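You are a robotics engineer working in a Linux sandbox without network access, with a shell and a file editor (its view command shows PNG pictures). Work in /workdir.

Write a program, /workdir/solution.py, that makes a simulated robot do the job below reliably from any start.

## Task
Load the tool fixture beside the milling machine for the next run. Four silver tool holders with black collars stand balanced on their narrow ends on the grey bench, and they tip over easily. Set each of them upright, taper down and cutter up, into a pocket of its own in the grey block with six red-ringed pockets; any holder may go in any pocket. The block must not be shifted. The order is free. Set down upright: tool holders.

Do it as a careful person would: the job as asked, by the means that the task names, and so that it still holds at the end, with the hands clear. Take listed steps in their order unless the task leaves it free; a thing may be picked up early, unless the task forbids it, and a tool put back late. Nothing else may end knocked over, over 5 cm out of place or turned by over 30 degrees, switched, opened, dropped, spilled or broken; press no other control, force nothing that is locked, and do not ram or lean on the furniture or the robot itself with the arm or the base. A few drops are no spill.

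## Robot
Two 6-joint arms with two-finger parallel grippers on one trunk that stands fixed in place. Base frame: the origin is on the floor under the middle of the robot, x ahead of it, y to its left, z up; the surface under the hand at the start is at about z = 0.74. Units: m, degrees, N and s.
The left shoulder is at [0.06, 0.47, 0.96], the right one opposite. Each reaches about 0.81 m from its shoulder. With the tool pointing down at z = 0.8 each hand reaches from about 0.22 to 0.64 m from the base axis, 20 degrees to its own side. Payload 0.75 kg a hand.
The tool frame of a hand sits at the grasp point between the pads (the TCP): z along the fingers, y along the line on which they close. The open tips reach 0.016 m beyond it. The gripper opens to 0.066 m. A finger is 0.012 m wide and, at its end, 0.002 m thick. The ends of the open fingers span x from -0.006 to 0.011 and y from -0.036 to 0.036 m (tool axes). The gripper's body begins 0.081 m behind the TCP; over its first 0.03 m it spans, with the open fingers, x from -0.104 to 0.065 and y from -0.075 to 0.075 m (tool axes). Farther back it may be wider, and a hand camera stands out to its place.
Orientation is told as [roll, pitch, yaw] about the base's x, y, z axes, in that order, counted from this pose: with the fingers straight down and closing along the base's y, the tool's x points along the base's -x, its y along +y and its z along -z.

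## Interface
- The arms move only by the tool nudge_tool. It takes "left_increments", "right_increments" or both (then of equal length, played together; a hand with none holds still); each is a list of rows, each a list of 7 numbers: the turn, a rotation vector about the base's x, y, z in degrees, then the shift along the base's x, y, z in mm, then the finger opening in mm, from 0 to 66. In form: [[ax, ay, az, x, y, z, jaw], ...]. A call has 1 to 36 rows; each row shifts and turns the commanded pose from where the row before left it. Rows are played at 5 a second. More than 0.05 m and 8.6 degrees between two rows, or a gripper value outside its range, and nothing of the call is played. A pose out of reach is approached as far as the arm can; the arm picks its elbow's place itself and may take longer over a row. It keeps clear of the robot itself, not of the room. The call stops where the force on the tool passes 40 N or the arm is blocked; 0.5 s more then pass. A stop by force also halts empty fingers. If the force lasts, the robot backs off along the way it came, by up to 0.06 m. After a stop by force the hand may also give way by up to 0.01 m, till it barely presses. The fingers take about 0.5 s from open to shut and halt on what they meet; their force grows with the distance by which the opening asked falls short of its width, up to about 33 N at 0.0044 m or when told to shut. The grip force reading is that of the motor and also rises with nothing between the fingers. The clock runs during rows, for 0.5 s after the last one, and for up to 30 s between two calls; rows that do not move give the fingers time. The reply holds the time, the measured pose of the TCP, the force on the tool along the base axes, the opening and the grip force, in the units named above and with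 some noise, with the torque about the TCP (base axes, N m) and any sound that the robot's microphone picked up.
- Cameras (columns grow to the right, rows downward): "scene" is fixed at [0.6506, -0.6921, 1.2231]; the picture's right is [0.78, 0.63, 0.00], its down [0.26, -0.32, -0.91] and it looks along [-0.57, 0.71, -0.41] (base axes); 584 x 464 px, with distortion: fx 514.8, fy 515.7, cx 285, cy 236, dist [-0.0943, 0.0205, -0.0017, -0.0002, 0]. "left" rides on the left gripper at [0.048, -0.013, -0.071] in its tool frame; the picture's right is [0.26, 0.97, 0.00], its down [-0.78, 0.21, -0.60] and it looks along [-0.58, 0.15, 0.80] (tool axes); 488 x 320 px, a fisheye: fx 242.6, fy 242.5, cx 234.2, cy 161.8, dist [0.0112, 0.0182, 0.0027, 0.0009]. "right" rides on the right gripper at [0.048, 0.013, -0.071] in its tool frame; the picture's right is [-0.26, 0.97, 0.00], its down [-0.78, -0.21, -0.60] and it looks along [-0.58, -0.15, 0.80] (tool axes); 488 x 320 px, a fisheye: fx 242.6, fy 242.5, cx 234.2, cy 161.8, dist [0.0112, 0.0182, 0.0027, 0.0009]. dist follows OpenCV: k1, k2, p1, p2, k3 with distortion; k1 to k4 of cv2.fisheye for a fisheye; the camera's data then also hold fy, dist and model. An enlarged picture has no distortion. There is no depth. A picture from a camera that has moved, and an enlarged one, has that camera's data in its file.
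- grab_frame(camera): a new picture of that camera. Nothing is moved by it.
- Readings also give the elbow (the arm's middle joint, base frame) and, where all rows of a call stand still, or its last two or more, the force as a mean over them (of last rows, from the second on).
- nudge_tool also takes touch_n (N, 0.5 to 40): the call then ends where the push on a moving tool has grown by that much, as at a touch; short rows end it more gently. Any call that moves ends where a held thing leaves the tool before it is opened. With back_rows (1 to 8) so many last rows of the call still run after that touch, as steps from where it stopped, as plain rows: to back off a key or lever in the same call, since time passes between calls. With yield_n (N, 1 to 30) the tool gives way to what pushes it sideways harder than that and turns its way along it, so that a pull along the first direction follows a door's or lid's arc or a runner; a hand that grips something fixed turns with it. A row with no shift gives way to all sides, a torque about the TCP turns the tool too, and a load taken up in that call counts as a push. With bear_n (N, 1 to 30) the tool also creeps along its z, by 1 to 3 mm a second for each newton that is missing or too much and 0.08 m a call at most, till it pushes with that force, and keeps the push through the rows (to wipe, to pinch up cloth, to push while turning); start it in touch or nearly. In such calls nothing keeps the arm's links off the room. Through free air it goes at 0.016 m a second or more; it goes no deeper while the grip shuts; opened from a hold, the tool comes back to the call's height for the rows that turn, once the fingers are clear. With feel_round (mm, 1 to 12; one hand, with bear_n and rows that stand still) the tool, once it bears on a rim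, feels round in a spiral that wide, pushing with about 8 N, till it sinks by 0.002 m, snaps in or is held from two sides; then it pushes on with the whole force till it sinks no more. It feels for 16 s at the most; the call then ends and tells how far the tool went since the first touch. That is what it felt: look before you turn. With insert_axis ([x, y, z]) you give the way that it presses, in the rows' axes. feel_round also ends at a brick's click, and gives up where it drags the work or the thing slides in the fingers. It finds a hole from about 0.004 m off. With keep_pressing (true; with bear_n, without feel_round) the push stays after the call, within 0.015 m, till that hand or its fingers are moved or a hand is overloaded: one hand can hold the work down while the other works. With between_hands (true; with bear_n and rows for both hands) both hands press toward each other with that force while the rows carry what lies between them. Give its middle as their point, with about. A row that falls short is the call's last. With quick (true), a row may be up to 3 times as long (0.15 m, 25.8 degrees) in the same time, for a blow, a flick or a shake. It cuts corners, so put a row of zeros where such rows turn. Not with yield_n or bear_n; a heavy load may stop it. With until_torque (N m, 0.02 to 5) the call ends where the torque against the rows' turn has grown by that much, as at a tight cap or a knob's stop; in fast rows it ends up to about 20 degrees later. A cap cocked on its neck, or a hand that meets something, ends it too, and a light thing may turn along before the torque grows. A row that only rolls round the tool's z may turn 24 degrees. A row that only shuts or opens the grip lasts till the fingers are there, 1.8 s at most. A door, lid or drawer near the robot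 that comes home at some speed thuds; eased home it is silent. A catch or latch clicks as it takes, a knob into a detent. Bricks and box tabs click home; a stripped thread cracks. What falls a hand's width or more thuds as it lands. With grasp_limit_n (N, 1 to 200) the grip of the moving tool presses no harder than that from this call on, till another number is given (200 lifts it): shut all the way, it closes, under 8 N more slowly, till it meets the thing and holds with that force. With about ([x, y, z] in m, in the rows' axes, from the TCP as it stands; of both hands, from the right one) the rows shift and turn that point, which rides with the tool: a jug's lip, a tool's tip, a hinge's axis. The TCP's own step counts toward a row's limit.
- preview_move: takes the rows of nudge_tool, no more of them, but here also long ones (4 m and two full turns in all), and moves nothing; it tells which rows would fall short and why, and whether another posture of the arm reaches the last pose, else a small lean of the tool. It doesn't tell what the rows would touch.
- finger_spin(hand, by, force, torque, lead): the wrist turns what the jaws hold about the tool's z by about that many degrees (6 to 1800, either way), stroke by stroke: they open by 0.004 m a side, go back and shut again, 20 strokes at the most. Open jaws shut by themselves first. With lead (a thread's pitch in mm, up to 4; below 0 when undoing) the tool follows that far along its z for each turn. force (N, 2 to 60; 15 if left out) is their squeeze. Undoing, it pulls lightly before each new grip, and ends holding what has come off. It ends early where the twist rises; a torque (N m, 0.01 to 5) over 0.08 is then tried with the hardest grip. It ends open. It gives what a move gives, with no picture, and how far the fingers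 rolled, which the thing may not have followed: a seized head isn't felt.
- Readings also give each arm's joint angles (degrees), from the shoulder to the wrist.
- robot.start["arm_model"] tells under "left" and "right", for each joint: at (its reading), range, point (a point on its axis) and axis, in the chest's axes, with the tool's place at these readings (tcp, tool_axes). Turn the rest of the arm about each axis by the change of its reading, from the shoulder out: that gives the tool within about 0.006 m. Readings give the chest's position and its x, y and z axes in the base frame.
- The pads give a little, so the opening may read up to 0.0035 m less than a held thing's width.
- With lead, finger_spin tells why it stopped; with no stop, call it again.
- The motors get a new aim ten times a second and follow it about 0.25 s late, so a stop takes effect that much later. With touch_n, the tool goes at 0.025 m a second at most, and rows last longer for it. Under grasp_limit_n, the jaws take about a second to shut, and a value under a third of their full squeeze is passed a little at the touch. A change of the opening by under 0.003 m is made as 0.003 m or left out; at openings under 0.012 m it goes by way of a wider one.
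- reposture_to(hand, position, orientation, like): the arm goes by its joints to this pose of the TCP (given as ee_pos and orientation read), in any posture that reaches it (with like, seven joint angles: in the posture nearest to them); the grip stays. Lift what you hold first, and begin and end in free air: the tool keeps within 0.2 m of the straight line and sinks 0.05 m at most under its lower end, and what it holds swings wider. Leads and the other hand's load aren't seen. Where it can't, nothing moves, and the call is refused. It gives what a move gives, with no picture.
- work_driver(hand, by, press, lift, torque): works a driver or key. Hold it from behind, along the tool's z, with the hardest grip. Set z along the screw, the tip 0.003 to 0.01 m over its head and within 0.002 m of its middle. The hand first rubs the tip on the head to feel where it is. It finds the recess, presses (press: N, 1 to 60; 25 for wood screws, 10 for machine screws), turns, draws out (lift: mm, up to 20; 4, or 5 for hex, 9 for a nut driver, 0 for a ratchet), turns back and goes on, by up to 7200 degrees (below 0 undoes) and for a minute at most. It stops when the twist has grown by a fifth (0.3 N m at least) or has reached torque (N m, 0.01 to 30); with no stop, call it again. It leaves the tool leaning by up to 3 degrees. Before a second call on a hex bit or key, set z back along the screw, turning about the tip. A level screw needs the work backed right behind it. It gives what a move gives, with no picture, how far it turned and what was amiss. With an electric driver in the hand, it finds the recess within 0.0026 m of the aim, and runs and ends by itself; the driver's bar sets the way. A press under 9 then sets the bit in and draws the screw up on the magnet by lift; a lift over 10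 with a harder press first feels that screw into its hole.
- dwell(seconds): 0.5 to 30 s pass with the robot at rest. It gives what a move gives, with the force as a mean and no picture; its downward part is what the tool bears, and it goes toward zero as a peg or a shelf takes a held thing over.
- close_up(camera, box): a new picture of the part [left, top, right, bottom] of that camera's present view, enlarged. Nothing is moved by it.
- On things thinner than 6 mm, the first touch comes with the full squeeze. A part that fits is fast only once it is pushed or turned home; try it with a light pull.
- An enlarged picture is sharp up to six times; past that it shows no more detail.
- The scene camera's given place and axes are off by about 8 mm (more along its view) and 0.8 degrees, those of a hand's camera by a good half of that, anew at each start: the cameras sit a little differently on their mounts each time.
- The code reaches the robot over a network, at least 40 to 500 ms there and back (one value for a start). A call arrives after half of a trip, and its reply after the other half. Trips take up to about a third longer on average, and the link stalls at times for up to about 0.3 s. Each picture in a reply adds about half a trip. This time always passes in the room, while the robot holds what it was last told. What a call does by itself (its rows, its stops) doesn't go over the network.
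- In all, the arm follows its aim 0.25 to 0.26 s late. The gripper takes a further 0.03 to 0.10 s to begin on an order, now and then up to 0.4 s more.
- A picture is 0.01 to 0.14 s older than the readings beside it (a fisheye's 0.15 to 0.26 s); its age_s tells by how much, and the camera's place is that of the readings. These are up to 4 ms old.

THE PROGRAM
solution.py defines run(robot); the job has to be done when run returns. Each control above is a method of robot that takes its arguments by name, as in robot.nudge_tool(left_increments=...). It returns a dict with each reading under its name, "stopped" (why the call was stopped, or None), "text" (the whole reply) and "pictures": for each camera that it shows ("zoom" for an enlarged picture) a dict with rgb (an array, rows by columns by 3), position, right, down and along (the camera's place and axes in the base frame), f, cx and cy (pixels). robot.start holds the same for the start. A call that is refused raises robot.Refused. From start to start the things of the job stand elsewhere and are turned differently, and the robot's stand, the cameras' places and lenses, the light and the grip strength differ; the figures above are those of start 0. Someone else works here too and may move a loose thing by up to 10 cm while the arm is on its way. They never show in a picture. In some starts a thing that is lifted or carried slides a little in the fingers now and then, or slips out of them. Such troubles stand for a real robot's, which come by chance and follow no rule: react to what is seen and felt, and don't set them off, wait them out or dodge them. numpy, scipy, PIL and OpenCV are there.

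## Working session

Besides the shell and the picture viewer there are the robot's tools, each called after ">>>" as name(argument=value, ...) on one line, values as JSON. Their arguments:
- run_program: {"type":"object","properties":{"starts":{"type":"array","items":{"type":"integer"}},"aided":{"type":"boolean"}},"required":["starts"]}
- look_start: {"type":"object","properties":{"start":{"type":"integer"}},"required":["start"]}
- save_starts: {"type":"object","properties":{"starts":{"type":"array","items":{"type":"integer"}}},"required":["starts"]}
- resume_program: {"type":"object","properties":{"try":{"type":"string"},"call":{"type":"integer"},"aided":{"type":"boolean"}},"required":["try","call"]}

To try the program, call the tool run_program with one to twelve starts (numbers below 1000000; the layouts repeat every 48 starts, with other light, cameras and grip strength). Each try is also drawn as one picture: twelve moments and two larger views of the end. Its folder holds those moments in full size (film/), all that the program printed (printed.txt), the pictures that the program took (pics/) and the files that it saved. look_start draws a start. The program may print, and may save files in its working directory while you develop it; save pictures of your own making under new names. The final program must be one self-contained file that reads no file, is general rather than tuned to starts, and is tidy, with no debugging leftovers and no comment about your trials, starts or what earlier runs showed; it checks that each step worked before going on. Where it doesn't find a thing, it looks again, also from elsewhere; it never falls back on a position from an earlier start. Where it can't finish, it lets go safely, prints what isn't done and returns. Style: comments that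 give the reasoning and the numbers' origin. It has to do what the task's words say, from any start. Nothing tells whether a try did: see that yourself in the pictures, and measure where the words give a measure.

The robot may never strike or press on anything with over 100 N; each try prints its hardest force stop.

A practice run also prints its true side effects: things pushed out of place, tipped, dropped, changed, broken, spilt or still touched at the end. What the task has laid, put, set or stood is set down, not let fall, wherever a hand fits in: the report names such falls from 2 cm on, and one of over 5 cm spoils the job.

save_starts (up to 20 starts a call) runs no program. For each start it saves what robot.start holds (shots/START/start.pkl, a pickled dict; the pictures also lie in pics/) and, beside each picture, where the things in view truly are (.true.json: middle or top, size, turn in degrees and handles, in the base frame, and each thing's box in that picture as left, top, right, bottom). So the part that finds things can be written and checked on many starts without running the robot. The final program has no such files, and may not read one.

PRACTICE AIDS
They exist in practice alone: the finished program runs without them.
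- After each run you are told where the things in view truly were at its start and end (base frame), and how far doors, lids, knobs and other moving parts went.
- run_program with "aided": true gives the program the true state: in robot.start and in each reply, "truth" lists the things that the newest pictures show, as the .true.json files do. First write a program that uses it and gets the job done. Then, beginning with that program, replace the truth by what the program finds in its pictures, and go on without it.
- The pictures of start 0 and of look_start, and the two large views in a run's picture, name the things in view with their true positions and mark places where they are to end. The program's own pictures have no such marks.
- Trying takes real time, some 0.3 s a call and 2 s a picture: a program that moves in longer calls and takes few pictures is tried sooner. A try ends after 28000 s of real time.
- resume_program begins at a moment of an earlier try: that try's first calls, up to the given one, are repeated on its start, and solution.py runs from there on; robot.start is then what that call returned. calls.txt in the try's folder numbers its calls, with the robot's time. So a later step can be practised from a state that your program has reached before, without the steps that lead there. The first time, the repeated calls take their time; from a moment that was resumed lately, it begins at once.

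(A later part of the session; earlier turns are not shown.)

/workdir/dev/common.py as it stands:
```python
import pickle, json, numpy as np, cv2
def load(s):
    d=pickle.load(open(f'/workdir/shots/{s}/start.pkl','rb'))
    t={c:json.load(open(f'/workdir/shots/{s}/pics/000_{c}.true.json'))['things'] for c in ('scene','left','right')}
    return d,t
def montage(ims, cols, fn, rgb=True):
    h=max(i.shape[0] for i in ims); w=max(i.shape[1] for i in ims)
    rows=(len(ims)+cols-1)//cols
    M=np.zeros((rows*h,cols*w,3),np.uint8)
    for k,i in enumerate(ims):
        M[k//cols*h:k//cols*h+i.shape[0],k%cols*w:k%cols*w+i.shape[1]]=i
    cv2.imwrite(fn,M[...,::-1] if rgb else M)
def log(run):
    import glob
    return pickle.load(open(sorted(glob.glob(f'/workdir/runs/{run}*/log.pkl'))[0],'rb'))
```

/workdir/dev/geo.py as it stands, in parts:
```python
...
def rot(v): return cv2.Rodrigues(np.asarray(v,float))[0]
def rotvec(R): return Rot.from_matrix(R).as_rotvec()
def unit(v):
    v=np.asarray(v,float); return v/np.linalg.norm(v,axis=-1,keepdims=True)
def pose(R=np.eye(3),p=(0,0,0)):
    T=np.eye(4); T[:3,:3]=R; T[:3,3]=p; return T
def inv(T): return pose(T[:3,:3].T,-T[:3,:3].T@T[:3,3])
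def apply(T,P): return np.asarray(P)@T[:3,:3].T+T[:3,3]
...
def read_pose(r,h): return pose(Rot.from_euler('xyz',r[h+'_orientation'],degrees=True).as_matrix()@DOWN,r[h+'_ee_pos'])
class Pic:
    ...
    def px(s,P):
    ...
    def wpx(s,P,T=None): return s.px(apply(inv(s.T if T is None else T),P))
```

>>> run_program(starts=[0,1,4], aided=true)

```text
start 0: the program ran to its end; ended at 119 s after 88 calls; force stops 0; side effects: none; picture: runs/005_start0/film.png
truly, at the start (base frame, m): tool holder middle [0.419, 0.099, 0.821], turned 9.0 degrees; tool holder rack middle [0.353, -0.118, 0.775], turned 14.0 degrees; tool holder middle [0.269, -0.371, 0.821], turned 172.0 degrees; tool holder middle [0.219, 0.098, 0.821], turned -167.0 degrees; tool holder middle [0.347, 0.209, 0.821], turned -126.0 degrees
truly, at the end (base frame, m): tool holder middle [0.419, 0.099, 0.821], turned 9.0 degrees; tool holder rack middle [0.353, -0.118, 0.775], turned 14.0 degrees; tool holder middle [0.269, -0.371, 0.821], turned 172.0 degrees; tool holder middle [0.219, 0.098, 0.821], turned -167.0 degrees; tool holder middle [0.347, 0.209, 0.821], turned -126.0 degrees; vice jaw middle [0.354, -0.73, 0.806], slid to 0.0 (shut 0.0, open 0.008); vice screw middle [0.377, -0.73, 0.789], turned to -0.0 degrees (shut 0.0, open -720.0); fixture pallet middle [0.32, -0.73, 0.774], turned -90.0 degrees; aluminium blank middle [0.55, -0.503, 0.758], turned -91.0 degrees; aluminium blank middle [0.55, -0.615, 0.758], turned -89.0 degrees; parts tray middle [0.55, -0.56, 0.751], turned -90.0 degrees
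truly, parts that move: vice jaw slides from 0 (shut) to 8 (open) mm: 0 at the start, 0 to 0 on the way, 0 at the end; vice screw turns from 0 (shut) to -720 (open) degrees: -0 at the start, -0 to -0 on the way, -0 at the end; rack clear button slides from 0 (shut) to 3 (open) mm: -0 at the start, -0 to -0 on the way, -0 at the end
.6  1.2 -0.1] F [4.0, 3.8, -3.0] [33.9, -15.8, 0.0, 114.1, 0.7, 68.9, -0.9] 0.0661 0.1 
dwell right 79.2 err [-2.9 -2.2 -2.2] [-0.6  1.1 -0.1] F [4.0, 3.5, -2.5] [33.9, -15.9, 0.0, 114.1, 0.8, 68.8, -0.9] 0.0661 0.0 
mv right 80.7 err [-5.2 -2.3  2.9] [-0.7 -0.1 -0.2] F [-10.2, -4.3, -7.1] [30.3, -13.8, 0.0, 114.0, 0.9, 71.2, -0.9] 0.0661 0.0 
mv right 83.1 err [-1.1 -0.7 -0.3] [-0.4  1.  -0. ] F [9.5, 8.3, 2.6] [53.1, -17.9, 0.0, 129.5, -6.3, 43.7, 14.7] 0.0661 0.0 
jaw right 84.7 err [-1.3 -0.8 -0.5] [-0.4  1.  -0. ] F [6.3, 7.0, 1.5] [53.1, -18.0, 0.0, 129.5, -6.3, 43.7, 14.7] 0.05 0.0 
jaw right 85.8 err [-1.4 -0.9 -0.6] [-0.4  1.  -0. ] F [6.0, 7.6, 0.6] [53.2, -18.0, 0.0, 129.6, -6.3, 43.7, 14.7] 0.0661 0.0 
mv right 88.2 err [-4.1 -1.7  3.3] [-0.7  0.1 -0.1] F [-11.0, -7.1, -4.8] [34.9, 0.9, 0.0, 99.6, 0.8, 72.2, -0.7] 0.0661 0.0 
mv right 90.4 err [ 0.1 -1.  -6.1] [-0.7  1.3  0.3] F [11.8, 8.1, 2.5] [36.3, -6.2, 0.0, 116.0, 0.9, 62.6, -0.8] 0.0661 0.1 
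hold right 93.5 err [-0.4 -1.2 -6.2] [-0.7  1.3  0.2] F [10.5, 7.6, 0.7] [36.3, -6.3, 0.0, 116.1, 0.9, 62.5, -0.8] 0.0661 0.0 
mv right 95.3 err [-4.1 -0.9  1.5] [-0.8  0.1 -0.3] F [-11.7, -6.5, -4.5] [31.2, 0.4, 0.0, 103.3, 4.4, 64.3, -16.5] 0.0661 0.0 
mv right 98.1 err [-3.8 -2.9  1.3] [-0.8 -0.1 -0.1] F [-10.2, -15.6, -7.4] [51.5, 17.0, 0.0, 71.5, 0.8, 88.7, -0.4] 0.0661 0.1 
jaw0 right 99.9 err [-3.2 -2.3  1.1] [-0.6  0.2 -0.2] F [-5.9, -7.7, -2.8] [51.6, 17.3, 0.0, 71.1, 0.6, 89.0, -0.4] 0.0 25.6 
jaw right 101.3 err [-3.5 -1.9  1.2] [-0.7  0.1 -0.2] F [-6.9, -7.8, -2.2] [51.6, 17.3, 0.0, 71.1, 0.8, 89.0, -0.4] 0.0661 0.1 
mv right 104.0 err [-0.9 -0.8 -3.2] [-0.6  1.4 -0.1] F [9.6, 9.1, 1.7] [37.5, -11.3, 0.0, 117.8, 1.0, 56.8, -1.2] 0.0661 0.1 
mv right 106.0 err [-0.7  1.1 -0.5] [-1.   0.6 -0. ] F [11.1, 9.1, 0.4] [33.8, -12.1, 0.0, 118.2, 1.9, 63.6, -4.7] 0.0661 0.0 
mv right 108.4 err [-1.4 -0.1  2.8] [-0.8 -0.  -0. ] F [-5.0, -5.0, -2.9] [48.1, -12.1, 0.0, 108.4, 1.0, 66.9, -0.9] 0.0661 0.1 
mv right 110.4 err [-0.1  0.3 -1.3] [-0.7  0.9 -0.1] F [5.1, 8.2, 2.0] [51.4, -12.1, 0.0, 116.5, 1.1, 56.4, -1.2] 0.0661 0.0 
mv right 112.8 err [-6.1 -2.4  3.3] [-0.8  0.  -0.2] F [-10.6, -9.3, -5.6] [40.9, 3.7, 0.0, 97.0, 0.8, 71.2, 0.2] 0.0661 0.1 
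mv right 114.8 err [-1.7 -0.2  6. ] [-0.6 -0.9  0.2] F [1.6, -0.3, 4.2] [48.5, 5.2, 0.0, 97.8, 0.6, 74.4, -0.1] 0.0661 0.0 
park right 118.6 err [-1.1 -1.4 -4.5] [-0.9  1.  -0.4] F [1.6, -0.8, -8.0] [-8.2, -21.6, 0.0, 114.6, 0.9, 88.0, -1.6] 0.0661 0.1

start 1: the program ran to its end; ended at 96 s after 88 calls; force stops 0; side effects: none; picture: runs/005_start1/film.png
truly, at the start (base frame, m): tool holder middle [0.327, 0.058, 0.821], turned -178.0 degrees; tool holder rack middle [0.363, -0.139, 0.775], turned 172.0 degrees; tool holder middle [0.295, -0.405, 0.821], turned -102.0 degrees; tool holder middle [0.252, 0.053, 0.821], turned 96.0 degrees; tool holder middle [0.287, 0.226, 0.821], turned -116.0 degrees
truly, at the end (base frame, m): tool holder middle [0.327, 0.058, 0.821], turned -178.0 degrees; tool holder rack middle [0.363, -0.139, 0.775], turned 172.0 degrees; tool holder middle [0.295, -0.405, 0.821], turned -102.0 degrees; tool holder middle [0.252, 0.053, 0.821], turned 96.0 degrees; tool holder middle [0.287, 0.226, 0.821], turned -116.0 degrees; vice jaw middle [0.354, -0.73, 0.806], slid to 0.0 (shut 0.0, open 0.008); vice screw middle [0.377, -0.73, 0.789], turned to -0.0 degrees (shut 0.0, open -720.0); fixture pallet middle [0.32, -0.73, 0.774], turned -90.0 degrees; aluminium blank middle [0.55, -0.503, 0.758], turned -91.0 degrees; parts tray middle [0.55, -0.56, 0.751], turned -90.0 degrees; aluminium blank middle [0.55, -0.615, 0.758], turned -89.0 degrees
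truly, parts that move: vice jaw slides from 0 (shut) to 8 (open) mm: 0 at the start, 0 to 0 on the way, 0 at the end; vice screw turns from 0 (shut) to -720 (open) degrees: -0 at the start, -0 to -0 on the way, -0 at the end; rack clear button slides from 0 (shut) to 3 (open) mm: -0 at the start, -0 to -0 on the way, -0 at the end
-5.9] [-1.   1.4 -0.3] F [1.0, 0.5, -9.0] [29.7, -12.1, 0.0, 109.5, 1.1, 78.4, -1.1] 0.066 0.0 
dwell right 63.1 err [-1.   0.7 -4.3] [-1.   1.3 -0.3] F [2.3, 1.5, -7.5] [29.7, -12.2, 0.0, 109.3, 1.1, 78.5, -1.0] 0.066 0.1 
mv right 64.7 err [-0.1 -1.7  7.4] [-0.9 -0.4  0.1] F [1.7, -0.9, 7.0] [42.1, -11.5, 0.0, 114.9, 1.1, 63.1, -1.2] 0.066 0.1 
mv right 66.3 err [-1.9 -0.1 -6.6] [-0.7  1.5 -0.1] F [1.3, 3.0, -8.7] [30.3, -15.0, 0.0, 114.1, 2.7, 68.6, -9.0] 0.066 0.0 
jaw right 67.4 err [-2.1 -0.3 -5.9] [-1.2  1.5 -0. ] F [-0.6, 0.9, -8.7] [29.9, -15.0, 0.0, 114.0, 3.2, 68.8, -9.4] 0.0499 0.1 
jaw right 68.4 err [-1.7 -0.6 -5.5] [-1.   1.5 -0.1] F [1.3, 0.3, -7.4] [29.9, -15.1, 0.0, 113.9, 3.0, 68.9, -9.4] 0.066 0.2 
mv right 69.8 err [-1.4 -0.1  0.8] [-0.8  0.9 -0.1] F [11.2, 5.4, 3.7] [30.7, -25.4, 0.0, 130.6, 1.4, 54.1, -1.7] 0.066 0.0 
mv right 71.5 err [-3.8 -3.9  2. ] [-0.8  0.2  0.3] F [-8.1, -8.1, -2.3] [42.0, -23.5, 0.0, 129.1, 1.4, 52.4, -1.4] 0.066 0.0 
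hold right 74.2 err [-3.1 -3.   3. ] [-0.8 -0.   0.2] F [-6.3, -6.5, -2.0] [42.0, -23.4, 0.0, 129.0, 1.4, 52.4, -1.4] 0.066 0.0 
mv right 76.3 err [ 0.1 -1.7 -4.9] [-1.3  0.9  0.7] F [2.3, 0.4, -9.8] [43.2, -25.2, 0.0, 124.4, 17.7, 60.8, -39.7] 0.066 0.1 
mv right 79.0 err [-3.3 -1.   2.7] [-0.8 -0.2 -0.5] F [-11.1, -6.5, -5.3] [33.5, -5.9, 0.0, 111.5, 0.9, 65.2, -1.3] 0.066 0.0 
jaw0 right 80.3 err [-2.9 -1.1  2.9] [-0.7 -0.2 -0.2] F [-7.5, -3.9, -1.7] [33.5, -5.9, 0.0, 111.5, 0.9, 65.2, -1.0] 0.0 14.2 
jaw right 81.5 err [-2.8 -1.1  3. ] [-0.8 -0.2 -0.2] F [-3.7, -2.0, -0.1] [33.5, -5.9, 0.0, 111.4, 0.9, 65.2, -1.0] 0.066 0.1 
mv right 83.8 err [-1.5 -3.   1.5] [-0.7  0.1  0.1] F [-7.7, -14.2, -5.8] [55.1, 8.1, 0.0, 92.7, 0.9, 67.8, -0.7] 0.066 0.0 
mv right 85.8 err [-0.1  2.1 -6.4] [-0.3  1.1 -0.5] F [10.2, 13.5, -0.1] [49.0, 5.8, 0.0, 98.2, -0.3, 74.5, 18.7] 0.066 0.0 
mv right 87.7 err [-0.6  0.5 -0.6] [-0.9  0.9 -0.2] F [8.1, 10.1, 5.7] [41.6, -23.6, 0.0, 121.2, 1.2, 64.2, -1.3] 0.066 0.0 
mv right 89.7 err [-4.4 -0.5  2.2] [-0.9 -0.2 -0.3] F [-12.5, -5.2, -5.8] [26.1, 0.1, 0.0, 101.9, 1.0, 74.1, -0.8] 0.066 0.2 
mv right 91.8 err [ 0.7 -2.  -2.2] [-1.1  0.9  0.4] F [12.5, 5.8, 3.0] [27.5, -18.4, 0.0, 124.8, 11.0, 48.4, -21.3] 0.066 0.1 
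mv right 93.6 err [-2.6 -3.2  2.7] [-0.8 -0.3  0.1] F [-10.3, -6.6, -6.7] [31.1, -13.6, 0.0, 119.2, 1.0, 63.2, -1.1] 0.066 0.1 
park right 96.0 err [-0.7  1.1 -2.3] [-1.1  0.7 -0.2] F [1.3, 0.3, -7.8] [-7.8, -21.8, 0.0, 114.3, 1.1, 88.2, -1.0] 0.066 0.0

start 4: the program ran to its end; ended at 95 s after 88 calls; force stops 0; side effects: none; picture: runs/005_start4/film.png
truly, at the start (base frame, m): tool holder middle [0.46, 0.108, 0.821], turned 45.0 degrees; tool holder rack middle [0.346, -0.156, 0.775], turned 97.0 degrees; tool holder middle [0.512, -0.274, 0.821], turned -52.0 degrees; tool holder middle [0.411, 0.016, 0.821], turned 151.0 degrees; tool holder middle [0.442, 0.273, 0.821], turned 155.0 degrees
truly, at the end (base frame, m): tool holder middle [0.46, 0.108, 0.821], turned 45.0 degrees; tool holder rack middle [0.346, -0.156, 0.775], turned 97.0 degrees; tool holder middle [0.512, -0.274, 0.821], turned -52.0 degrees; tool holder middle [0.411, 0.016, 0.821], turned 151.0 degrees; tool holder middle [0.442, 0.273, 0.821], turned 155.0 degrees; fixture pallet middle [0.42, -0.73, 0.774], turned -90.0 degrees
truly, parts that move: vice jaw slides from 0 (shut) to 8 (open) mm: 0 at the start, 0 to 0 on the way, 0 at the end; vice screw turns from 0 (shut) to -720 (open) degrees: -0 at the start, -0 to -0 on the way, -0 at the end
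8 -2.4  5.6] [-1.1 -0.3 -0.1] F [-10.8, -5.7, -4.4] [33.5, -8.5, 0.0, 116.3, 1.4, 63.0, -1.6] 0.066 0.1 
dwell right 63.4 err [-2.3 -2.2  6.1] [-1.1 -0.4 -0.1] F [-6.9, -2.1, -0.1] [33.4, -8.4, 0.0, 116.2, 1.4, 63.1, -1.6] 0.066 0.0 
mv right 64.8 err [ 0.3 -1.9 -1.5] [-1.1  1.4  0.1] F [12.2, 7.7, 2.4] [34.4, -11.3, 0.0, 117.5, 1.6, 57.1, -1.8] 0.066 0.0 
mv right 66.6 err [-3.4 -1.   5.2] [-1.  -0.4 -0.1] F [-9.4, -4.5, -5.1] [30.0, -11.0, 0.0, 114.5, 0.9, 75.3, 6.2] 0.066 0.1 
jaw right 67.7 err [-2.8 -1.5  5.4] [-1.1 -0.4 -0.1] F [-7.1, -3.5, -2.6] [29.8, -11.0, 0.0, 114.4, 0.9, 75.3, 6.0] 0.0499 0.0 
jaw right 68.7 err [-2.8 -1.4  5.5] [-1.1 -0.4 -0. ] F [-6.0, -2.4, -3.3] [29.8, -11.0, 0.0, 114.4, 1.0, 75.3, 6.0] 0.066 0.2 
mv right 70.5 err [-0.7 -3.   3.6] [-1.1 -0.2  0.4] F [-7.0, -7.8, -6.0] [44.5, -10.0, 0.0, 106.4, 1.2, 78.9, -0.8] 0.066 0.1 
mv right 72.6 err [-2.4  0.1  9.8] [-1.1 -0.3  0. ] F [-1.1, 0.8, 5.8] [23.6, -9.3, 0.0, 109.2, 1.2, 76.0, -0.8] 0.066 0.1 
hold right 75.2 err [-2.5 -0.1  9.3] [-1.1 -0.3  0. ] F [-0.9, 0.3, 5.3] [23.6, -9.3, 0.0, 109.3, 1.2, 76.0, -0.9] 0.066 0.1 
mv right 77.6 err [-2.4 -5.2  4.3] [-1.3  0.5  0.7] F [-9.5, -7.0, -1.3] [36.1, -0.6, 0.0, 105.6, 7.8, 63.8, -28.3] 0.066 0.1 
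mv right 79.5 err [ 0.5 -1.7 -3.2] [-1.1  1.4  0.2] F [11.7, 9.6, 2.4] [40.2, -6.8, 0.0, 112.8, 1.7, 57.7, -1.8] 0.066 0.1 
jaw0 right 80.7 err [ 0.1 -1.7 -3.1] [-1.   1.4  0.1] F [8.4, 6.5, 0.0] [40.4, -6.9, 0.0, 112.9, 1.4, 57.7, -1.5] 0.0 25.4 
jaw right 81.9 err [-0.1 -1.7 -2.9] [-1.   1.4  0. ] F [8.2, 5.7, -0.6] [40.4, -6.9, 0.0, 112.9, 1.4, 57.7, -1.6] 0.066 0.1 
mv right 83.5 err [ 0.  -0.6 -1.2] [-1.   1.3  0. ] F [1.5, 1.0, -7.6] [36.4, -15.4, 0.0, 111.4, 1.3, 73.6, -1.3] 0.066 0.0 
mv right 85.2 err [-2.1 -0.4  5. ] [-1.2 -0.2  0.1] F [-11.6, -7.5, -6.6] [31.0, 0.3, 0.0, 95.6, 1.1, 82.1, 0.8] 0.066 0.1 
mv right 87.1 err [-0.2 -0.2  1.2] [-0.9  0.9 -0. ] F [10.8, 6.3, 3.3] [22.3, -24.7, 0.0, 127.3, 1.5, 56.8, -1.8] 0.066 0.0 
mv right 88.7 err [-1.  -3.2  4.3] [-0.9 -0.2  0.3] F [-6.9, -6.9, -6.9] [35.8, -24.4, 0.0, 120.2, 1.2, 72.5, -1.4] 0.066 0.0 
mv right 90.4 err [-0.6 -0.5  1.5] [-1.7  0.8  0.2] F [11.5, 5.1, 3.5] [19.1, -26.5, 0.0, 129.9, 14.7, 56.7, -33.3] 0.066 0.1 
mv right 92.6 err [-2.8 -2.6  5.4] [-1.  -0.4  0.1] F [-10.0, -5.7, -5.2] [23.0, -14.3, 0.0, 115.6, 1.1, 74.5, -1.2] 0.066 0.0 
park right 94.6 err [-1.   2.5 -0.2] [-1.1  1.1 -0.2] F [2.7, 0.7, -7.3] [-7.5, -21.6, 0.0, 113.8, 1.1, 89.0, -0.7] 0.066 0.0
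```

```bash
cd /workdir/dev; python3 -c "
from common import *; from geo import *
L=log('005_start1')
ims=[p['rgb'] for n,k,r in L[1:] for c,p in r['pictures'].items() if c in('left','right')]
montage(ims[0:12:2]+ims[20:26:2],3,'a.png')
"
```

```text
(no output)
```

View /workdir/dev/a.png

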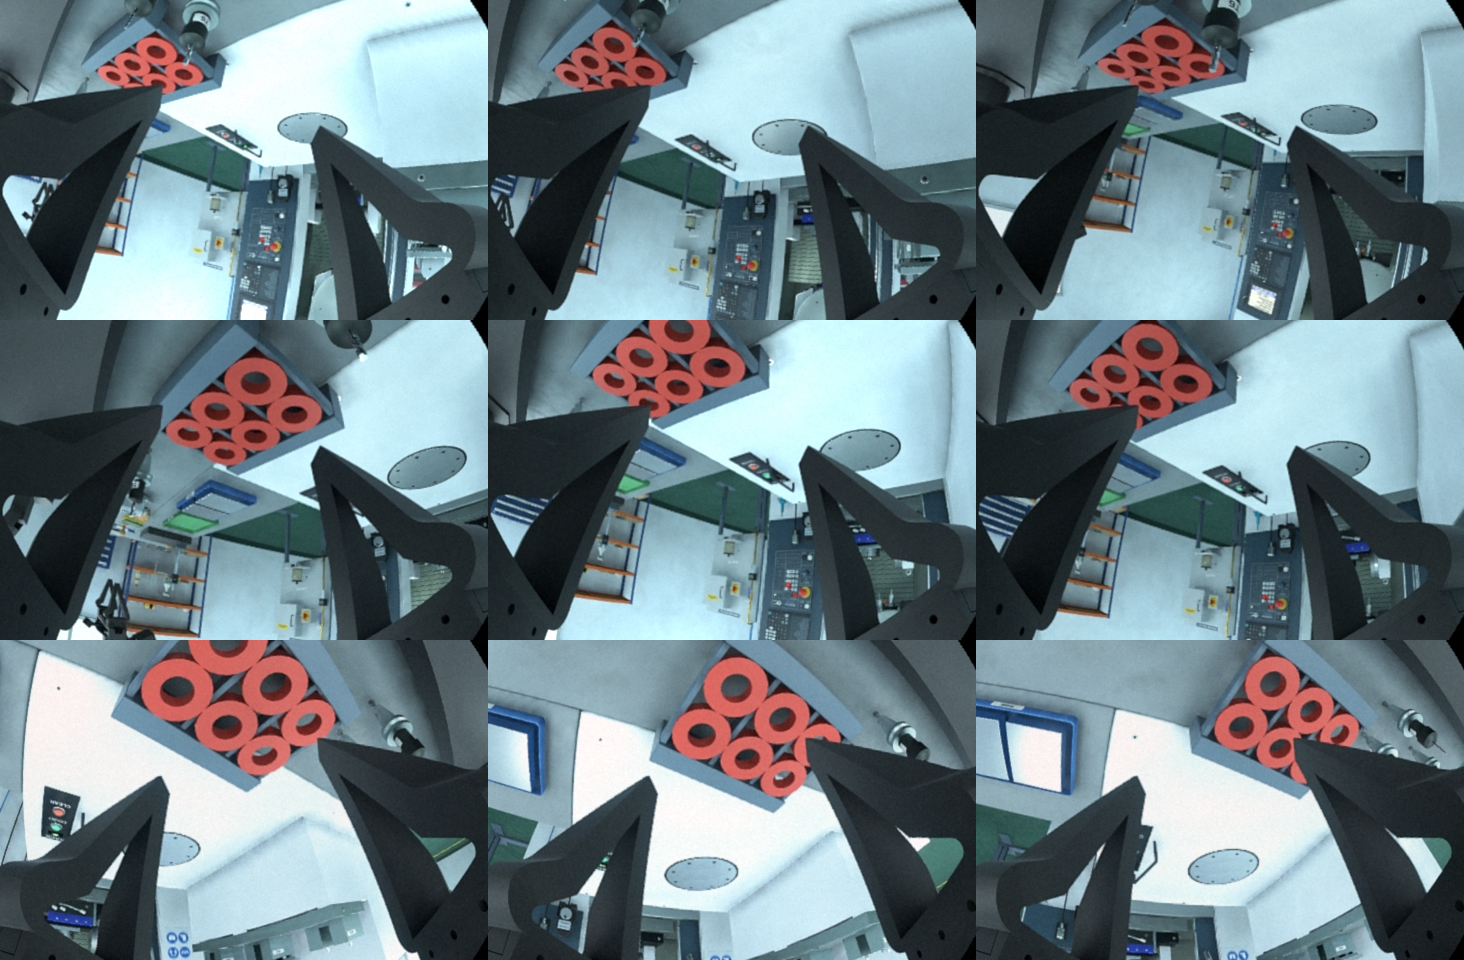

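```bash
cd /workdir/dev; cat > rk.py <<'E'
from geo import *
G=dict(px=0.066,py=0.066,ro=0.032,ri=0.0165)
def pockets(g=G): return np.array([[a*g['px'],b*g['py'],0] for a in(-.5,.5) for b in(-1,0,1)])
def sample(img,uv):
    sh=uv.shape[:-1]; m=uv.astype(np.float32).reshape(sh[0],-1,2)
    return cv2.remap(img,m,None,cv2.INTER_LINEAR,borderMode=cv2.BORDER_CONSTANT,borderValue=(np.nan,)*3).reshape(sh+img.shape[2:])
def redness(p):
    a=p.rgb.astype(np.float32); r=np.clip(a[...,0]-(a[...,1]+a[...,2])/2-np.abs(a[...,1]-a[...,2]),0,None)
    m=(r>0.25*a[...,0])&(r>20)
    top=np.percentile(r[m],70) if m.sum()>50 else 100
    return r/top
def coarse(p,Tc,c0=(0.37,-0.15),half=0.3,g=G):
    st=0.003; n=int(half/st); ax=np.arange(-n,n+1)*st
    P=np.stack(np.broadcast_arrays(c0[0]+ax[None,:],c0[1]+ax[:,None],0.81),-1)
    top=np.nan_to_num(np.clip((sample(redness(p),p.wpx(P,Tc))-0.7)*5,-1,1))
    k=np.arange(-14,15)*st; rr=np.hypot(*np.meshgrid(k,k))
    ring=(rr>g['ri'])&(rr<g['ro']); hole=rr<g['ri']
    K=ring/ring.sum()-hole/hole.sum()
    S=cv2.filter2D(top,-1,K.astype(np.float32))/2
    best=(-1,)
    for yaw in np.radians(np.arange(0,180,3)):
        acc=0
        for q in pockets(g)@rot([0,0,yaw]).T: acc=acc+np.roll(S,(-round(q[1]/st),-round(q[0]/st)),(0,1))
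        i=np.unravel_index(acc.argmax(),acc.shape)
        if acc[i]>best[0]: best=(acc[i],pose(rot([0,0,yaw]),P[i]))
    return best
A=np.linspace(0,2*np.pi,40,endpoint=False); U=np.stack([np.cos(A),np.sin(A),0*A],-1)
def ring_pts(g):
    c=pockets(g)[:,None]
    P=np.concatenate([(c+U*g['ro']).reshape(-1,3),(c+U*g['ri']).reshape(-1,3)]); N=np.concatenate([np.tile(U,(6,1)),-np.tile(U,(6,1))])
    return P,N
def edges(p,img,T,P,N,rng):
    u=p.px(apply(T,P)); t=p.px(apply(T,P+np.cross([0,0,1],N)*1e-4))-u; o=p.px(apply(T,P+N*1e-4))-u
    n=unit(np.stack([t[:,1],-t[:,0]],-1)); n*=np.sign((n*o).sum(-1))[:,None]
    s=np.arange(-rng-1,rng+1.01,0.5); pr=sample(img,u[:,None]+s[None,:,None]*n[:,None])
    gr=pr[:,:-4]-pr[:,4:]; s=s[2:-2]; ok=np.isfinite(gr).all(1); gr=np.nan_to_num(gr)*(np.nan_to_num(pr[:,:-4])>0.6)
    i=np.clip((gr*np.exp(-0.5*(s/rng)**2)).argmax(1),1,len(s)-2); j=np.arange(len(u))
    a,b,c=gr[j,i-1],gr[j,i],gr[j,i+1]; d=s[i]+0.5*np.clip(0.5*(a-c)/np.minimum(a-2*b+c,-1e-6),-1,1)
    ok&=b>0.15
    return u+d[:,None]*n,n,ok
def refine(p,T,g=G,free=False,rngs=(6,4,3,2,2)):
    img=redness(p); g=dict(g)
    for rng in rngs:
        P,N=ring_pts(g); e,n,ok=edges(p,img,T,P,N,rng)
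        def mk(x):
            gg=dict(g)
            if free: gg['px']+=x[6]; gg['ro']+=x[7]; gg['ri']+=x[8]
            return T@pose(rot(x[3:6]),x[:3]),gg
        def f(x):
            T2,gg=mk(x); return ((p.px(apply(T2,ring_pts(gg)[0][ok]))-e[ok])*n[ok]).sum(-1)
        r=least_squares(f,np.zeros(9 if free else 6),loss='cauchy',f_scale=rng/5,x_scale=0.01)
        T,g=mk(r.x)
    return T,g,(np.abs(r.fun)<1).sum(),np.median(np.abs(r.fun))
E
cat > t1.py <<'E'
from common import *; from rk import *
for run in ('004','005_start0','005_start1','005_start4'):
    L=log(run); tr=[t for t in L[0][2]['truth'] if 'rack' in t['name']][0]
    for n,k,r in L:
        if n=='close_up' and k['camera']=='scene':
            p=Pic(r['pictures']['zoom']); sc,W=coarse(p,p.T)
            if sc<3: continue
            T,g,n,e=refine(p,inv(p.T)@W,free=True,rngs=(8,6,4,3,2,2))
            print(run,sc,{k:round(v*1000,2) for k,v in g.items()},n,e,np.linalg.norm(T[:3,3]),np.linalg.norm(p.T[:3,3]-[*tr['centre'][:2],0.81]))
            if run=='004':
                im=cv2.resize(p.rgb,None,fx=2,fy=2)
                for q in p.px(apply(T,np.concatenate([ring_pts(g)[0],[[a*.1,b*.11,c] for a in(-1,1) for b in(-1,1) for c in (0,-0.07)]]))): cv2.circle(im,tuple(np.round(q*2+.5).astype(int)),1,(255,255,0),-1)
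                montage([im],1,'a.png')
E
python3 t1.py
```

```text
005_start0 3.015956 {'px': np.float64(65.92), 'py': 66.0, 'ro': np.float64(32.84), 'ri': np.float64(15.99)} 415 0.16298236663731935 0.7207028749576648 0.7673383738612322
```

View /workdir/dev/a.png

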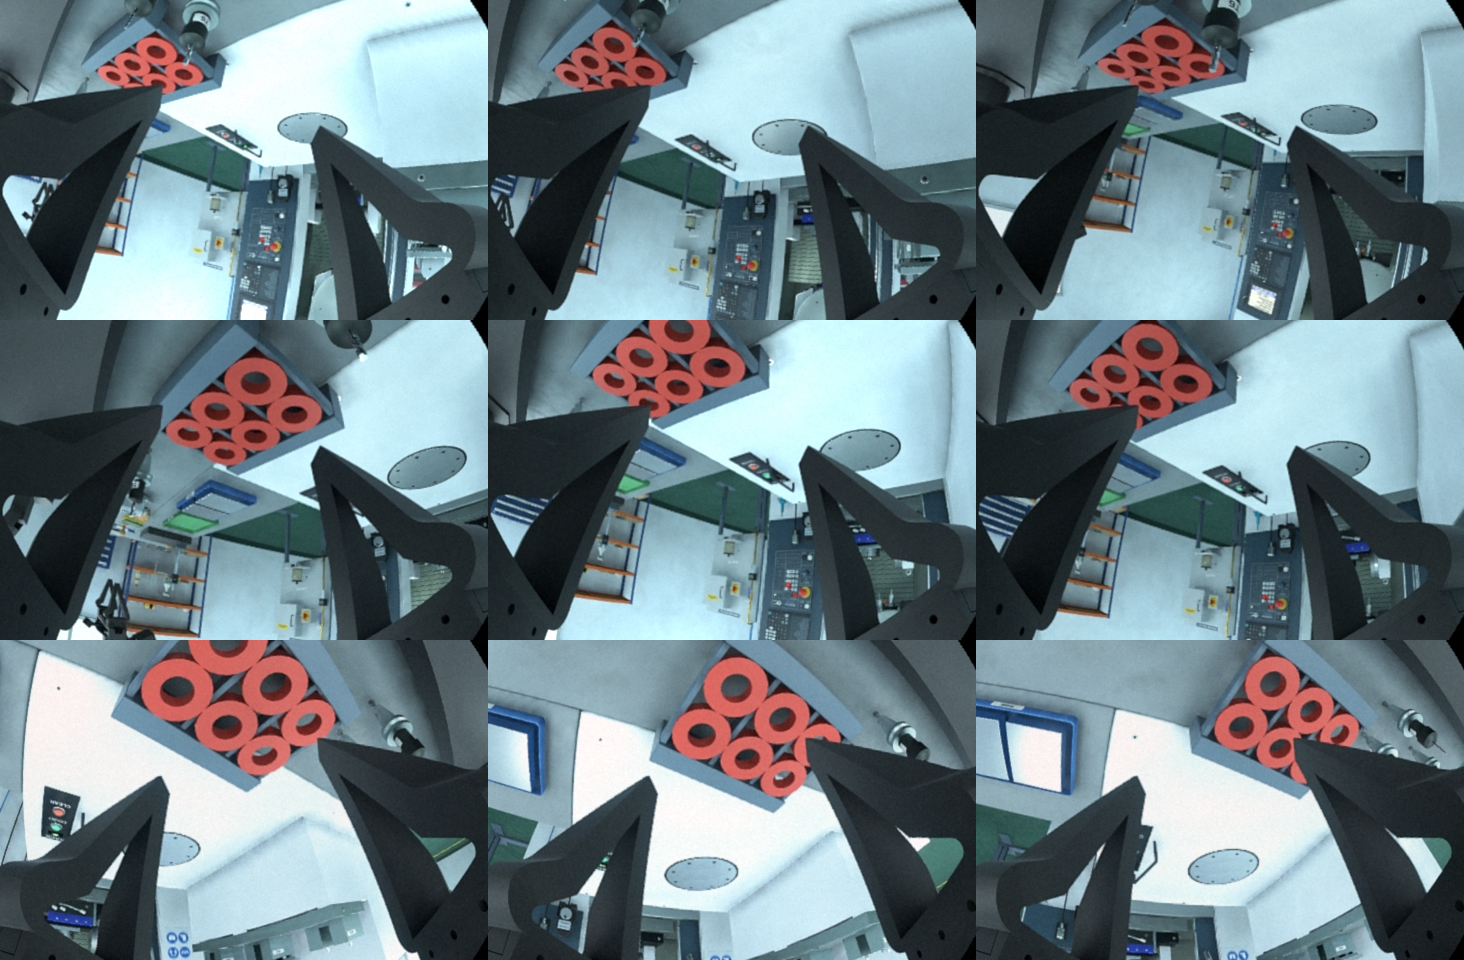

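```bash
cd /workdir/dev; sed -i 's/^G=.*/G=dict(px=0.07,py=0.07,ro=0.0349,ri=0.017)/' rk.py; python3 t1.py
cat > t2.py <<'E'
from common import *; from rk import *
import sys
np.set_printoptions(suppress=True,linewidth=200)
out={}
for run in ('005_start0','005_start1','005_start4'):
    L=log(run); tr=[t for t in L[0][2]['truth'] if 'rack' in t['name']][0]
    Wt=pose(rot([0,0,np.radians(tr['yaw'])]),[*tr['centre'][:2],0.81])
    last=L[0][2]; prev={}
    for n,k,r in L:
        if 'clock' in r: last=r
        if n=='grab_frame' and k['camera']!='scene':
            h=k['camera']; p=Pic(r['pictures'][h]); M=read_pose(last,h)
            cands=[]
            for dp in (-6,-3,0,3,6):
              for dr in (-3,0,3):
                Tc=M@pose(rot(np.radians([dr,dp,0])))@inv(M)@p.T
                sc,W=coarse(p,Tc,tr['centre'][:2],0.2); cands.append((sc,inv(Tc)@W,W))
            sc,T,W=max(cands,key=lambda c:c[0])
            if W[:3,0]@Wt[:3,0]<0: T=T@pose(rot([0,0,np.pi]))
            T,g,n,e=refine(p,T,rngs=(4,3,2,2))
            Tc=Wt@inv(T); X=inv(M)@p.T; E=inv(M)@Tc@inv(X)
            print(run,h,round(float(sc),1),n,round(e,2),'tcp(tool)',(E[:3,3]*1000).round(1),np.degrees(rotvec(E[:3,:3])).round(1),last[h+'_joint angles'],last[h+'_wrist_force'])
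            out.setdefault((run,h),[]).append(dict(T=T,Wt=Wt,cam=p.T,M=M,q=last[h+'_joint angles'],n=n,e=e,F=last[h+'_wrist_force'],tq=last[h+'_wrist_torque'],model=L[0][2]['arm_model'][h],cmd=last.get('cmd_'+h)))
pickle.dump(out,open('cal.pkl','wb'))
E
python3 t2.py | cut -c5- | awk 'NR<=54'
```

```text
004 3.7576585 {'px': np.float64(69.83), 'py': 70.0, 'ro': np.float64(34.81), 'ri': np.float64(16.93)} 395 0.1686412222044268 0.7636453938484765 0.7673383738612322
005_start0 4.1016397 {'px': np.float64(69.92), 'py': 70.0, 'ro': np.float64(34.83), 'ri': np.float64(16.96)} 414 0.15497012624729387 0.7643702781351268 0.7673383738612322
start0 left 3.2 175 0.48 tcp(tool) [-120.4 -426.8  115.6] [-56.    0.2 -67.8] [50.7, -23.8, 0.0, 126.7, 2.8, 38.6, -3.2] [3.9, -1.7, 5.2]
start0 left 2.8 228 0.29 tcp(tool) [ 4.  -1.8 -5.7] [-0.5  1.   3. ] [48.6, 3.4, 0.0, 100.7, 1.9, 53.2, -2.0] [-9.5, 9.8, -6.1]
start0 left 3.2 370 0.25 tcp(tool) [ 5.4 -1.2 -7.4] [-0.5  0.8  3.1] [45.6, -10.7, 0.0, 115.5, 5.2, 41.2, -7.4] [8.2, -11.2, 2.9]
start0 left 4.3 420 0.25 tcp(tool) [ 4.4 -3.5 -3.9] [-0.8  0.6  3. ] [66.9, 4.8, 0.0, 103.3, 1.8, 42.8, -2.0] [-3.6, 11.7, -1.1]
start0 left 3.5 381 0.27 tcp(tool) [ 5.2 -2.2 -7.4] [-0.6  0.7  3.1] [49.3, -11.9, 0.0, 117.4, 2.8, 39.1, -3.3] [8.7, -9.9, 3.6]
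start0 left 3.1 391 0.27 tcp(tool) [ 5.5 -4.3 -7.5] [-0.7  0.6  3.2] [54.2, -11.0, 0.0, 130.3, 13.1, 15.3, -15.1] [0.9, -1.1, 7.3]
start0 left 3.1 161 0.58 tcp(tool) [-112.6 -325.4  133.7] [-64.7   0.7 -59.4] [54.4, -11.0, 0.0, 130.4, 12.9, 14.9, -14.9] [1.2, 1.3, 6.5]
start0 left 2.6 110 0.89 tcp(tool) [-185.4  222.2   83.3] [24.7 -2.9 38.6] [44.1, -20.4, 0.0, 132.3, 3.2, 32.8, -3.7] [6.1, -8.0, -3.2]
start0 left 4.2 389 0.23 tcp(tool) [ 5.6 -2.9 -4.9] [-0.7  0.6  3. ] [56.6, 9.1, 0.0, 95.5, 2.0, 42.2, -2.0] [-7.1, 13.6, -4.7]
start0 left 3.8 387 0.25 tcp(tool) [ 5.4 -4.2 -6.1] [-0.9  0.4  3. ] [70.5, -4.3, 0.0, 111.7, -21.6, 45.0, 40.8] [5.8, -13.3, 1.2]
start0 left 4.4 404 0.21 tcp(tool) [ 5.4 -3.3 -5.6] [-0.9  0.6  3. ] [55.1, 7.6, 0.0, 95.7, 1.8, 47.0, -1.6] [-8.7, 11.5, -3.7]
start0 left 4.5 407 0.26 tcp(tool) [ 5.4 -2.8 -5.8] [-0.8  0.6  3. ] [55.1, 7.6, 0.0, 95.6, 1.8, 47.0, -1.7] [-5.5, 7.7, -2.3]
start0 left 4.2 420 0.25 tcp(tool) [ 4.4 -3.8 -3.9] [-0.8  0.6  3.1] [65.3, 4.2, 0.0, 105.3, 1.9, 41.2, -2.1] [6.3, -15.1, 1.2]
start0 left 4.1 352 0.28 tcp(tool) [ 4.7 -2.3 -3.6] [-0.7  0.6  2.6] [56.1, 29.6, 0.0, 59.6, 2.4, 81.3, -7.1] [-13.8, 19.0, -7.0]
start0 left 4.3 417 0.24 tcp(tool) [ 5.3 -3.8 -5.3] [-0.8  0.6  3.2] [59.2, 6.4, 0.0, 107.7, 3.4, 27.2, -3.5] [9.7, -14.0, 0.1]
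start0 left 3.9 409 0.27 tcp(tool) [ 4.1 -4.5 -3.8] [-0.9  0.7  3.1] [68.3, 0.8, 0.0, 111.8, 2.0, 31.6, -2.0] [6.7, -13.9, -1.2]
start0 left 3.1 158 0.51 tcp(tool) [ -94.9 -390.   114.1] [-66.5   1.5 -56.8] [76.3, -18.5, 0.0, 134.4, -52.7, 32.9, 73.0] [5.5, -12.1, -0.8]
start0 left 4.7 430 0.26 tcp(tool) [ 4.4 -3.3 -4.2] [-0.8  0.7  2.8] [66.0, 18.8, 0.0, 70.8, 1.2, 69.4, -0.8] [-8.5, 16.8, -7.5]
start0 right 4.7 431 0.22 tcp(tool) [ 5.  -2.1 -2.7] [-0.4  0.1 -3.9] [57.8, -12.5, 0.0, 120.8, 1.2, 47.1, -1.0] [-5.4, -9.7, -2.0]
start0 right 3.5 306 0.22 tcp(tool) [ 5.6 -2.1 -0.6] [-0.3 -0.1 -4.4] [32.5, -13.8, 0.0, 109.7, 1.1, 78.4, -0.8] [-9.9, -4.7, -5.9]
start0 right 4.6 431 0.26 tcp(tool) [ 5.8 -2.3 -1.8] [-0.5  0.2 -4.3] [55.4, -14.5, 0.0, 113.1, -2.5, 69.5, 13.4] [5.8, 6.5, 5.6]
start0 right 4.2 375 0.2 tcp(tool) [ 4.9 -2.  -0.6] [-0.3  0.  -4.3] [33.9, -15.8, 0.0, 114.1, 0.7, 68.9, -0.9] [4.0, 3.8, -3.0]
start0 right 3.5 329 0.2 tcp(tool) [ 4.5 -2.2 -0.4] [-0.3  0.1 -4.4] [30.3, -13.8, 0.0, 114.0, 0.9, 71.2, -0.9] [-10.2, -4.3, -7.1]
start0 right 4.2 434 0.19 tcp(tool) [ 4.9 -2.6 -1.4] [-0.4  0.2 -3.9] [53.1, -17.9, 0.0, 129.5, -6.3, 43.7, 14.7] [9.5, 8.3, 2.6]
start0 right 4.2 433 0.2 tcp(tool) [ 4.8 -2.4 -1.5] [-0.3  0.3 -3.9] [53.2, -18.0, 0.0, 129.6, -6.3, 43.7, 14.7] [6.0, 7.6, 0.6]
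start0 right 4.4 402 0.19 tcp(tool) [ 5.8 -1.6 -1. ] [-0.2 -0.1 -4.3] [34.9, 0.9, 0.0, 99.6, 0.8, 72.2, -0.7] [-11.0, -7.1, -4.8]
start0 right 3.0 303 0.23 tcp(tool) [ 4.3 -2.  -0.4] [-0.3  0.  -4.2] [36.3, -6.2, 0.0, 116.0, 0.9, 62.6, -0.8] [11.8, 8.1, 2.5]
start0 right 4.2 372 0.19 tcp(tool) [ 4.2 -2.3 -0.7] [-0.3 -0.1 -4.3] [31.2, 0.4, 0.0, 103.3, 4.4, 64.3, -16.5] [-11.7, -6.5, -4.5]
start0 right 4.8 347 0.27 tcp(tool) [ 5.4 -2.7 -2.7] [-0.6  0.2 -4.5] [51.5, 17.0, 0.0, 71.5, 0.8, 88.7, -0.4] [-10.2, -15.6, -7.4]
start0 right 4.8 357 0.27 tcp(tool) [ 5.  -2.9 -2.7] [-0.7  0.3 -4.6] [51.6, 17.3, 0.0, 71.1, 0.8, 89.0, -0.4] [-6.9, -7.8, -2.2]
start0 right 4.1 380 0.21 tcp(tool) [ 4.7 -2.4 -0.6] [-0.3 -0.  -4.1] [37.5, -11.3, 0.0, 117.8, 1.0, 56.8, -1.2] [9.6, 9.1, 1.7]
start0 right 3.2 314 0.2 tcp(tool) [ 4.9 -2.3 -0.3] [-0.3 -0.  -4.2] [33.8, -12.1, 0.0, 118.2, 1.9, 63.6, -4.7] [11.1, 9.1, 0.4]
start0 right 4.8 428 0.22 tcp(tool) [ 5.8 -2.4 -2.3] [-0.4  0.  -4.2] [48.1, -12.1, 0.0, 108.4, 1.0, 66.9, -0.9] [-5.0, -5.0, -2.9]
start0 right 4.6 433 0.22 tcp(tool) [ 5.1 -2.5 -2. ] [-0.4  0.1 -4.1] [51.4, -12.1, 0.0, 116.5, 1.1, 56.4, -1.2] [5.1, 8.2, 2.0]
start0 right 4.6 379 0.22 tcp(tool) [ 4.  -2.3 -1.5] [-0.4  0.4 -4.3] [40.9, 3.7, 0.0, 97.0, 0.8, 71.2, 0.2] [-10.6, -9.3, -5.6]
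start0 right 4.9 408 0.22 tcp(tool) [ 5.  -2.1 -1.8] [-0.5  0.2 -4.4] [48.5, 5.2, 0.0, 97.8, 0.6, 74.4, -0.1] [1.6, -0.3, 4.2]
start1 left 3.1 118 1.12 tcp(tool) [-147.7  255.4   98.3] [29.5 -3.3 34.5] [50.6, -23.8, 0.0, 126.3, 3.0, 39.3, -3.2] [2.0, -4.1, 6.2]
start1 left 1.9 73 0.76 tcp(tool) [  93.  -150.9    8.3] [-23.4 -13.7 -34.1] [48.6, 3.1, 0.0, 99.7, 1.9, 54.7, -1.9] [-10.9, 10.0, -4.2]
start1 left 3.2 101 1.08 tcp(tool) [-186.6  190.3   93.4] [25.8 -2.8 38.8] [45.5, -10.9, 0.0, 115.1, 5.3, 42.5, -7.7] [8.7, -10.9, 2.6]
start1 left 3.2 97 1.03 tcp(tool) [-147.1  176.9  136. ] [30.6 -3.7 34.7] [49.5, -11.8, 0.0, 116.8, 2.5, 39.9, -2.7] [11.4, -10.0, 3.4]
start1 left 3.1 157 0.57 tcp(tool) [-125.9 -339.8  144.1] [-63.8  -0.3 -61.5] [55.8, -11.6, 0.0, 130.4, 6.7, 15.3, -7.2] [0.7, 0.0, 6.9]
start1 left 4.1 424 0.27 tcp(tool) [-1.9  0.   3.9] [-2.8  0.8  0.3] [62.5, 10.7, 0.0, 95.6, 6.9, 45.7, -11.4] [-7.4, 13.8, -3.4]
start1 left 4.1 422 0.26 tcp(tool) [-1.5 -1.4  3.2] [-2.6  1.   0.5] [62.5, 10.9, 0.0, 95.4, 6.7, 45.8, -11.4] [-1.0, 3.3, 3.3]
start1 left 1.7 99 0.78 tcp(tool) [  97.7 -205.    -9.9] [-26.9 -10.2 -29.8] [44.5, -20.5, 0.0, 131.5, 2.9, 34.1, -3.3] [9.0, -10.0, 1.8]
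start1 left 4.0 386 0.28 tcp(tool) [-2.6 -1.7  2.4] [-2.2  0.6  0.6] [56.7, 8.7, 0.0, 95.0, 2.1, 42.8, -2.1] [-7.4, 12.5, -4.5]
start1 left 3.2 336 0.26 tcp(tool) [-5.1 -1.8  0. ] [-2.2 -1.   0.6] [70.2, -4.2, 0.0, 110.9, -21.0, 45.7, 39.7] [6.9, -14.0, -0.5]
start1 left 3.6 360 0.27 tcp(tool) [-2.4 -1.8  2.2] [-2.6  0.5  0.4] [55.2, 7.1, 0.0, 95.3, 1.9, 47.8, -2.0] [-9.4, 11.0, -4.1]
start1 left 3.7 368 0.28 tcp(tool) [-2.8 -1.   1.9] [-2.5  0.6  0.5] [55.1, 7.1, 0.0, 95.3, 1.9, 47.9, -2.0] [-6.1, 8.4, -2.5]
start1 left 3.8 416 0.27 tcp(tool) [-1.7 -0.8  3.7] [-2.4  0.5  0.6] [65.3, 4.1, 0.0, 104.4, 2.3, 42.3, -2.3] [7.9, -15.9, 0.4]
start1 left 3.9 406 0.24 tcp(tool) [-0.3 -3.9  1.8] [-1.5  1.   0.9] [58.2, 4.2, 0.0, 106.9, 10.0, 28.7, -12.9] [-0.3, -1.0, 6.4]
start1 left 2.8 225 0.29 tcp(tool) [-54.8 -47.4  16.5] [-3.8  0.7 -0.5] [55.4, 26.4, 0.0, 68.8, 1.5, 69.6, -1.1] [-11.6, 16.8, -5.1]
start1 left 3.9 415 0.25 tcp(tool) [-1.6 -4.7  2.3] [-1.4  0.7  1.1] [60.4, 5.6, 0.0, 108.8, 3.6, 25.0, -3.7] [9.0, -12.9, -0.4]
start1 left 2.7 114 1.0 tcp(tool) [-118.1  268.8   38.3] [28.7  1.2 34.2] [50.2, -21.4, 0.0, 134.6, 18.0, 26.6, -23.3] [7.6, -12.6, -1.7]
start1 left 4.1 383 0.27 tcp(tool) [-3.9 -0.6  1.3] [-2.7  0.7  0.2] [49.5, 9.1, 0.0, 88.7, 2.0, 53.6, -1.9] [-10.8, 11.2, -5.8]
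```

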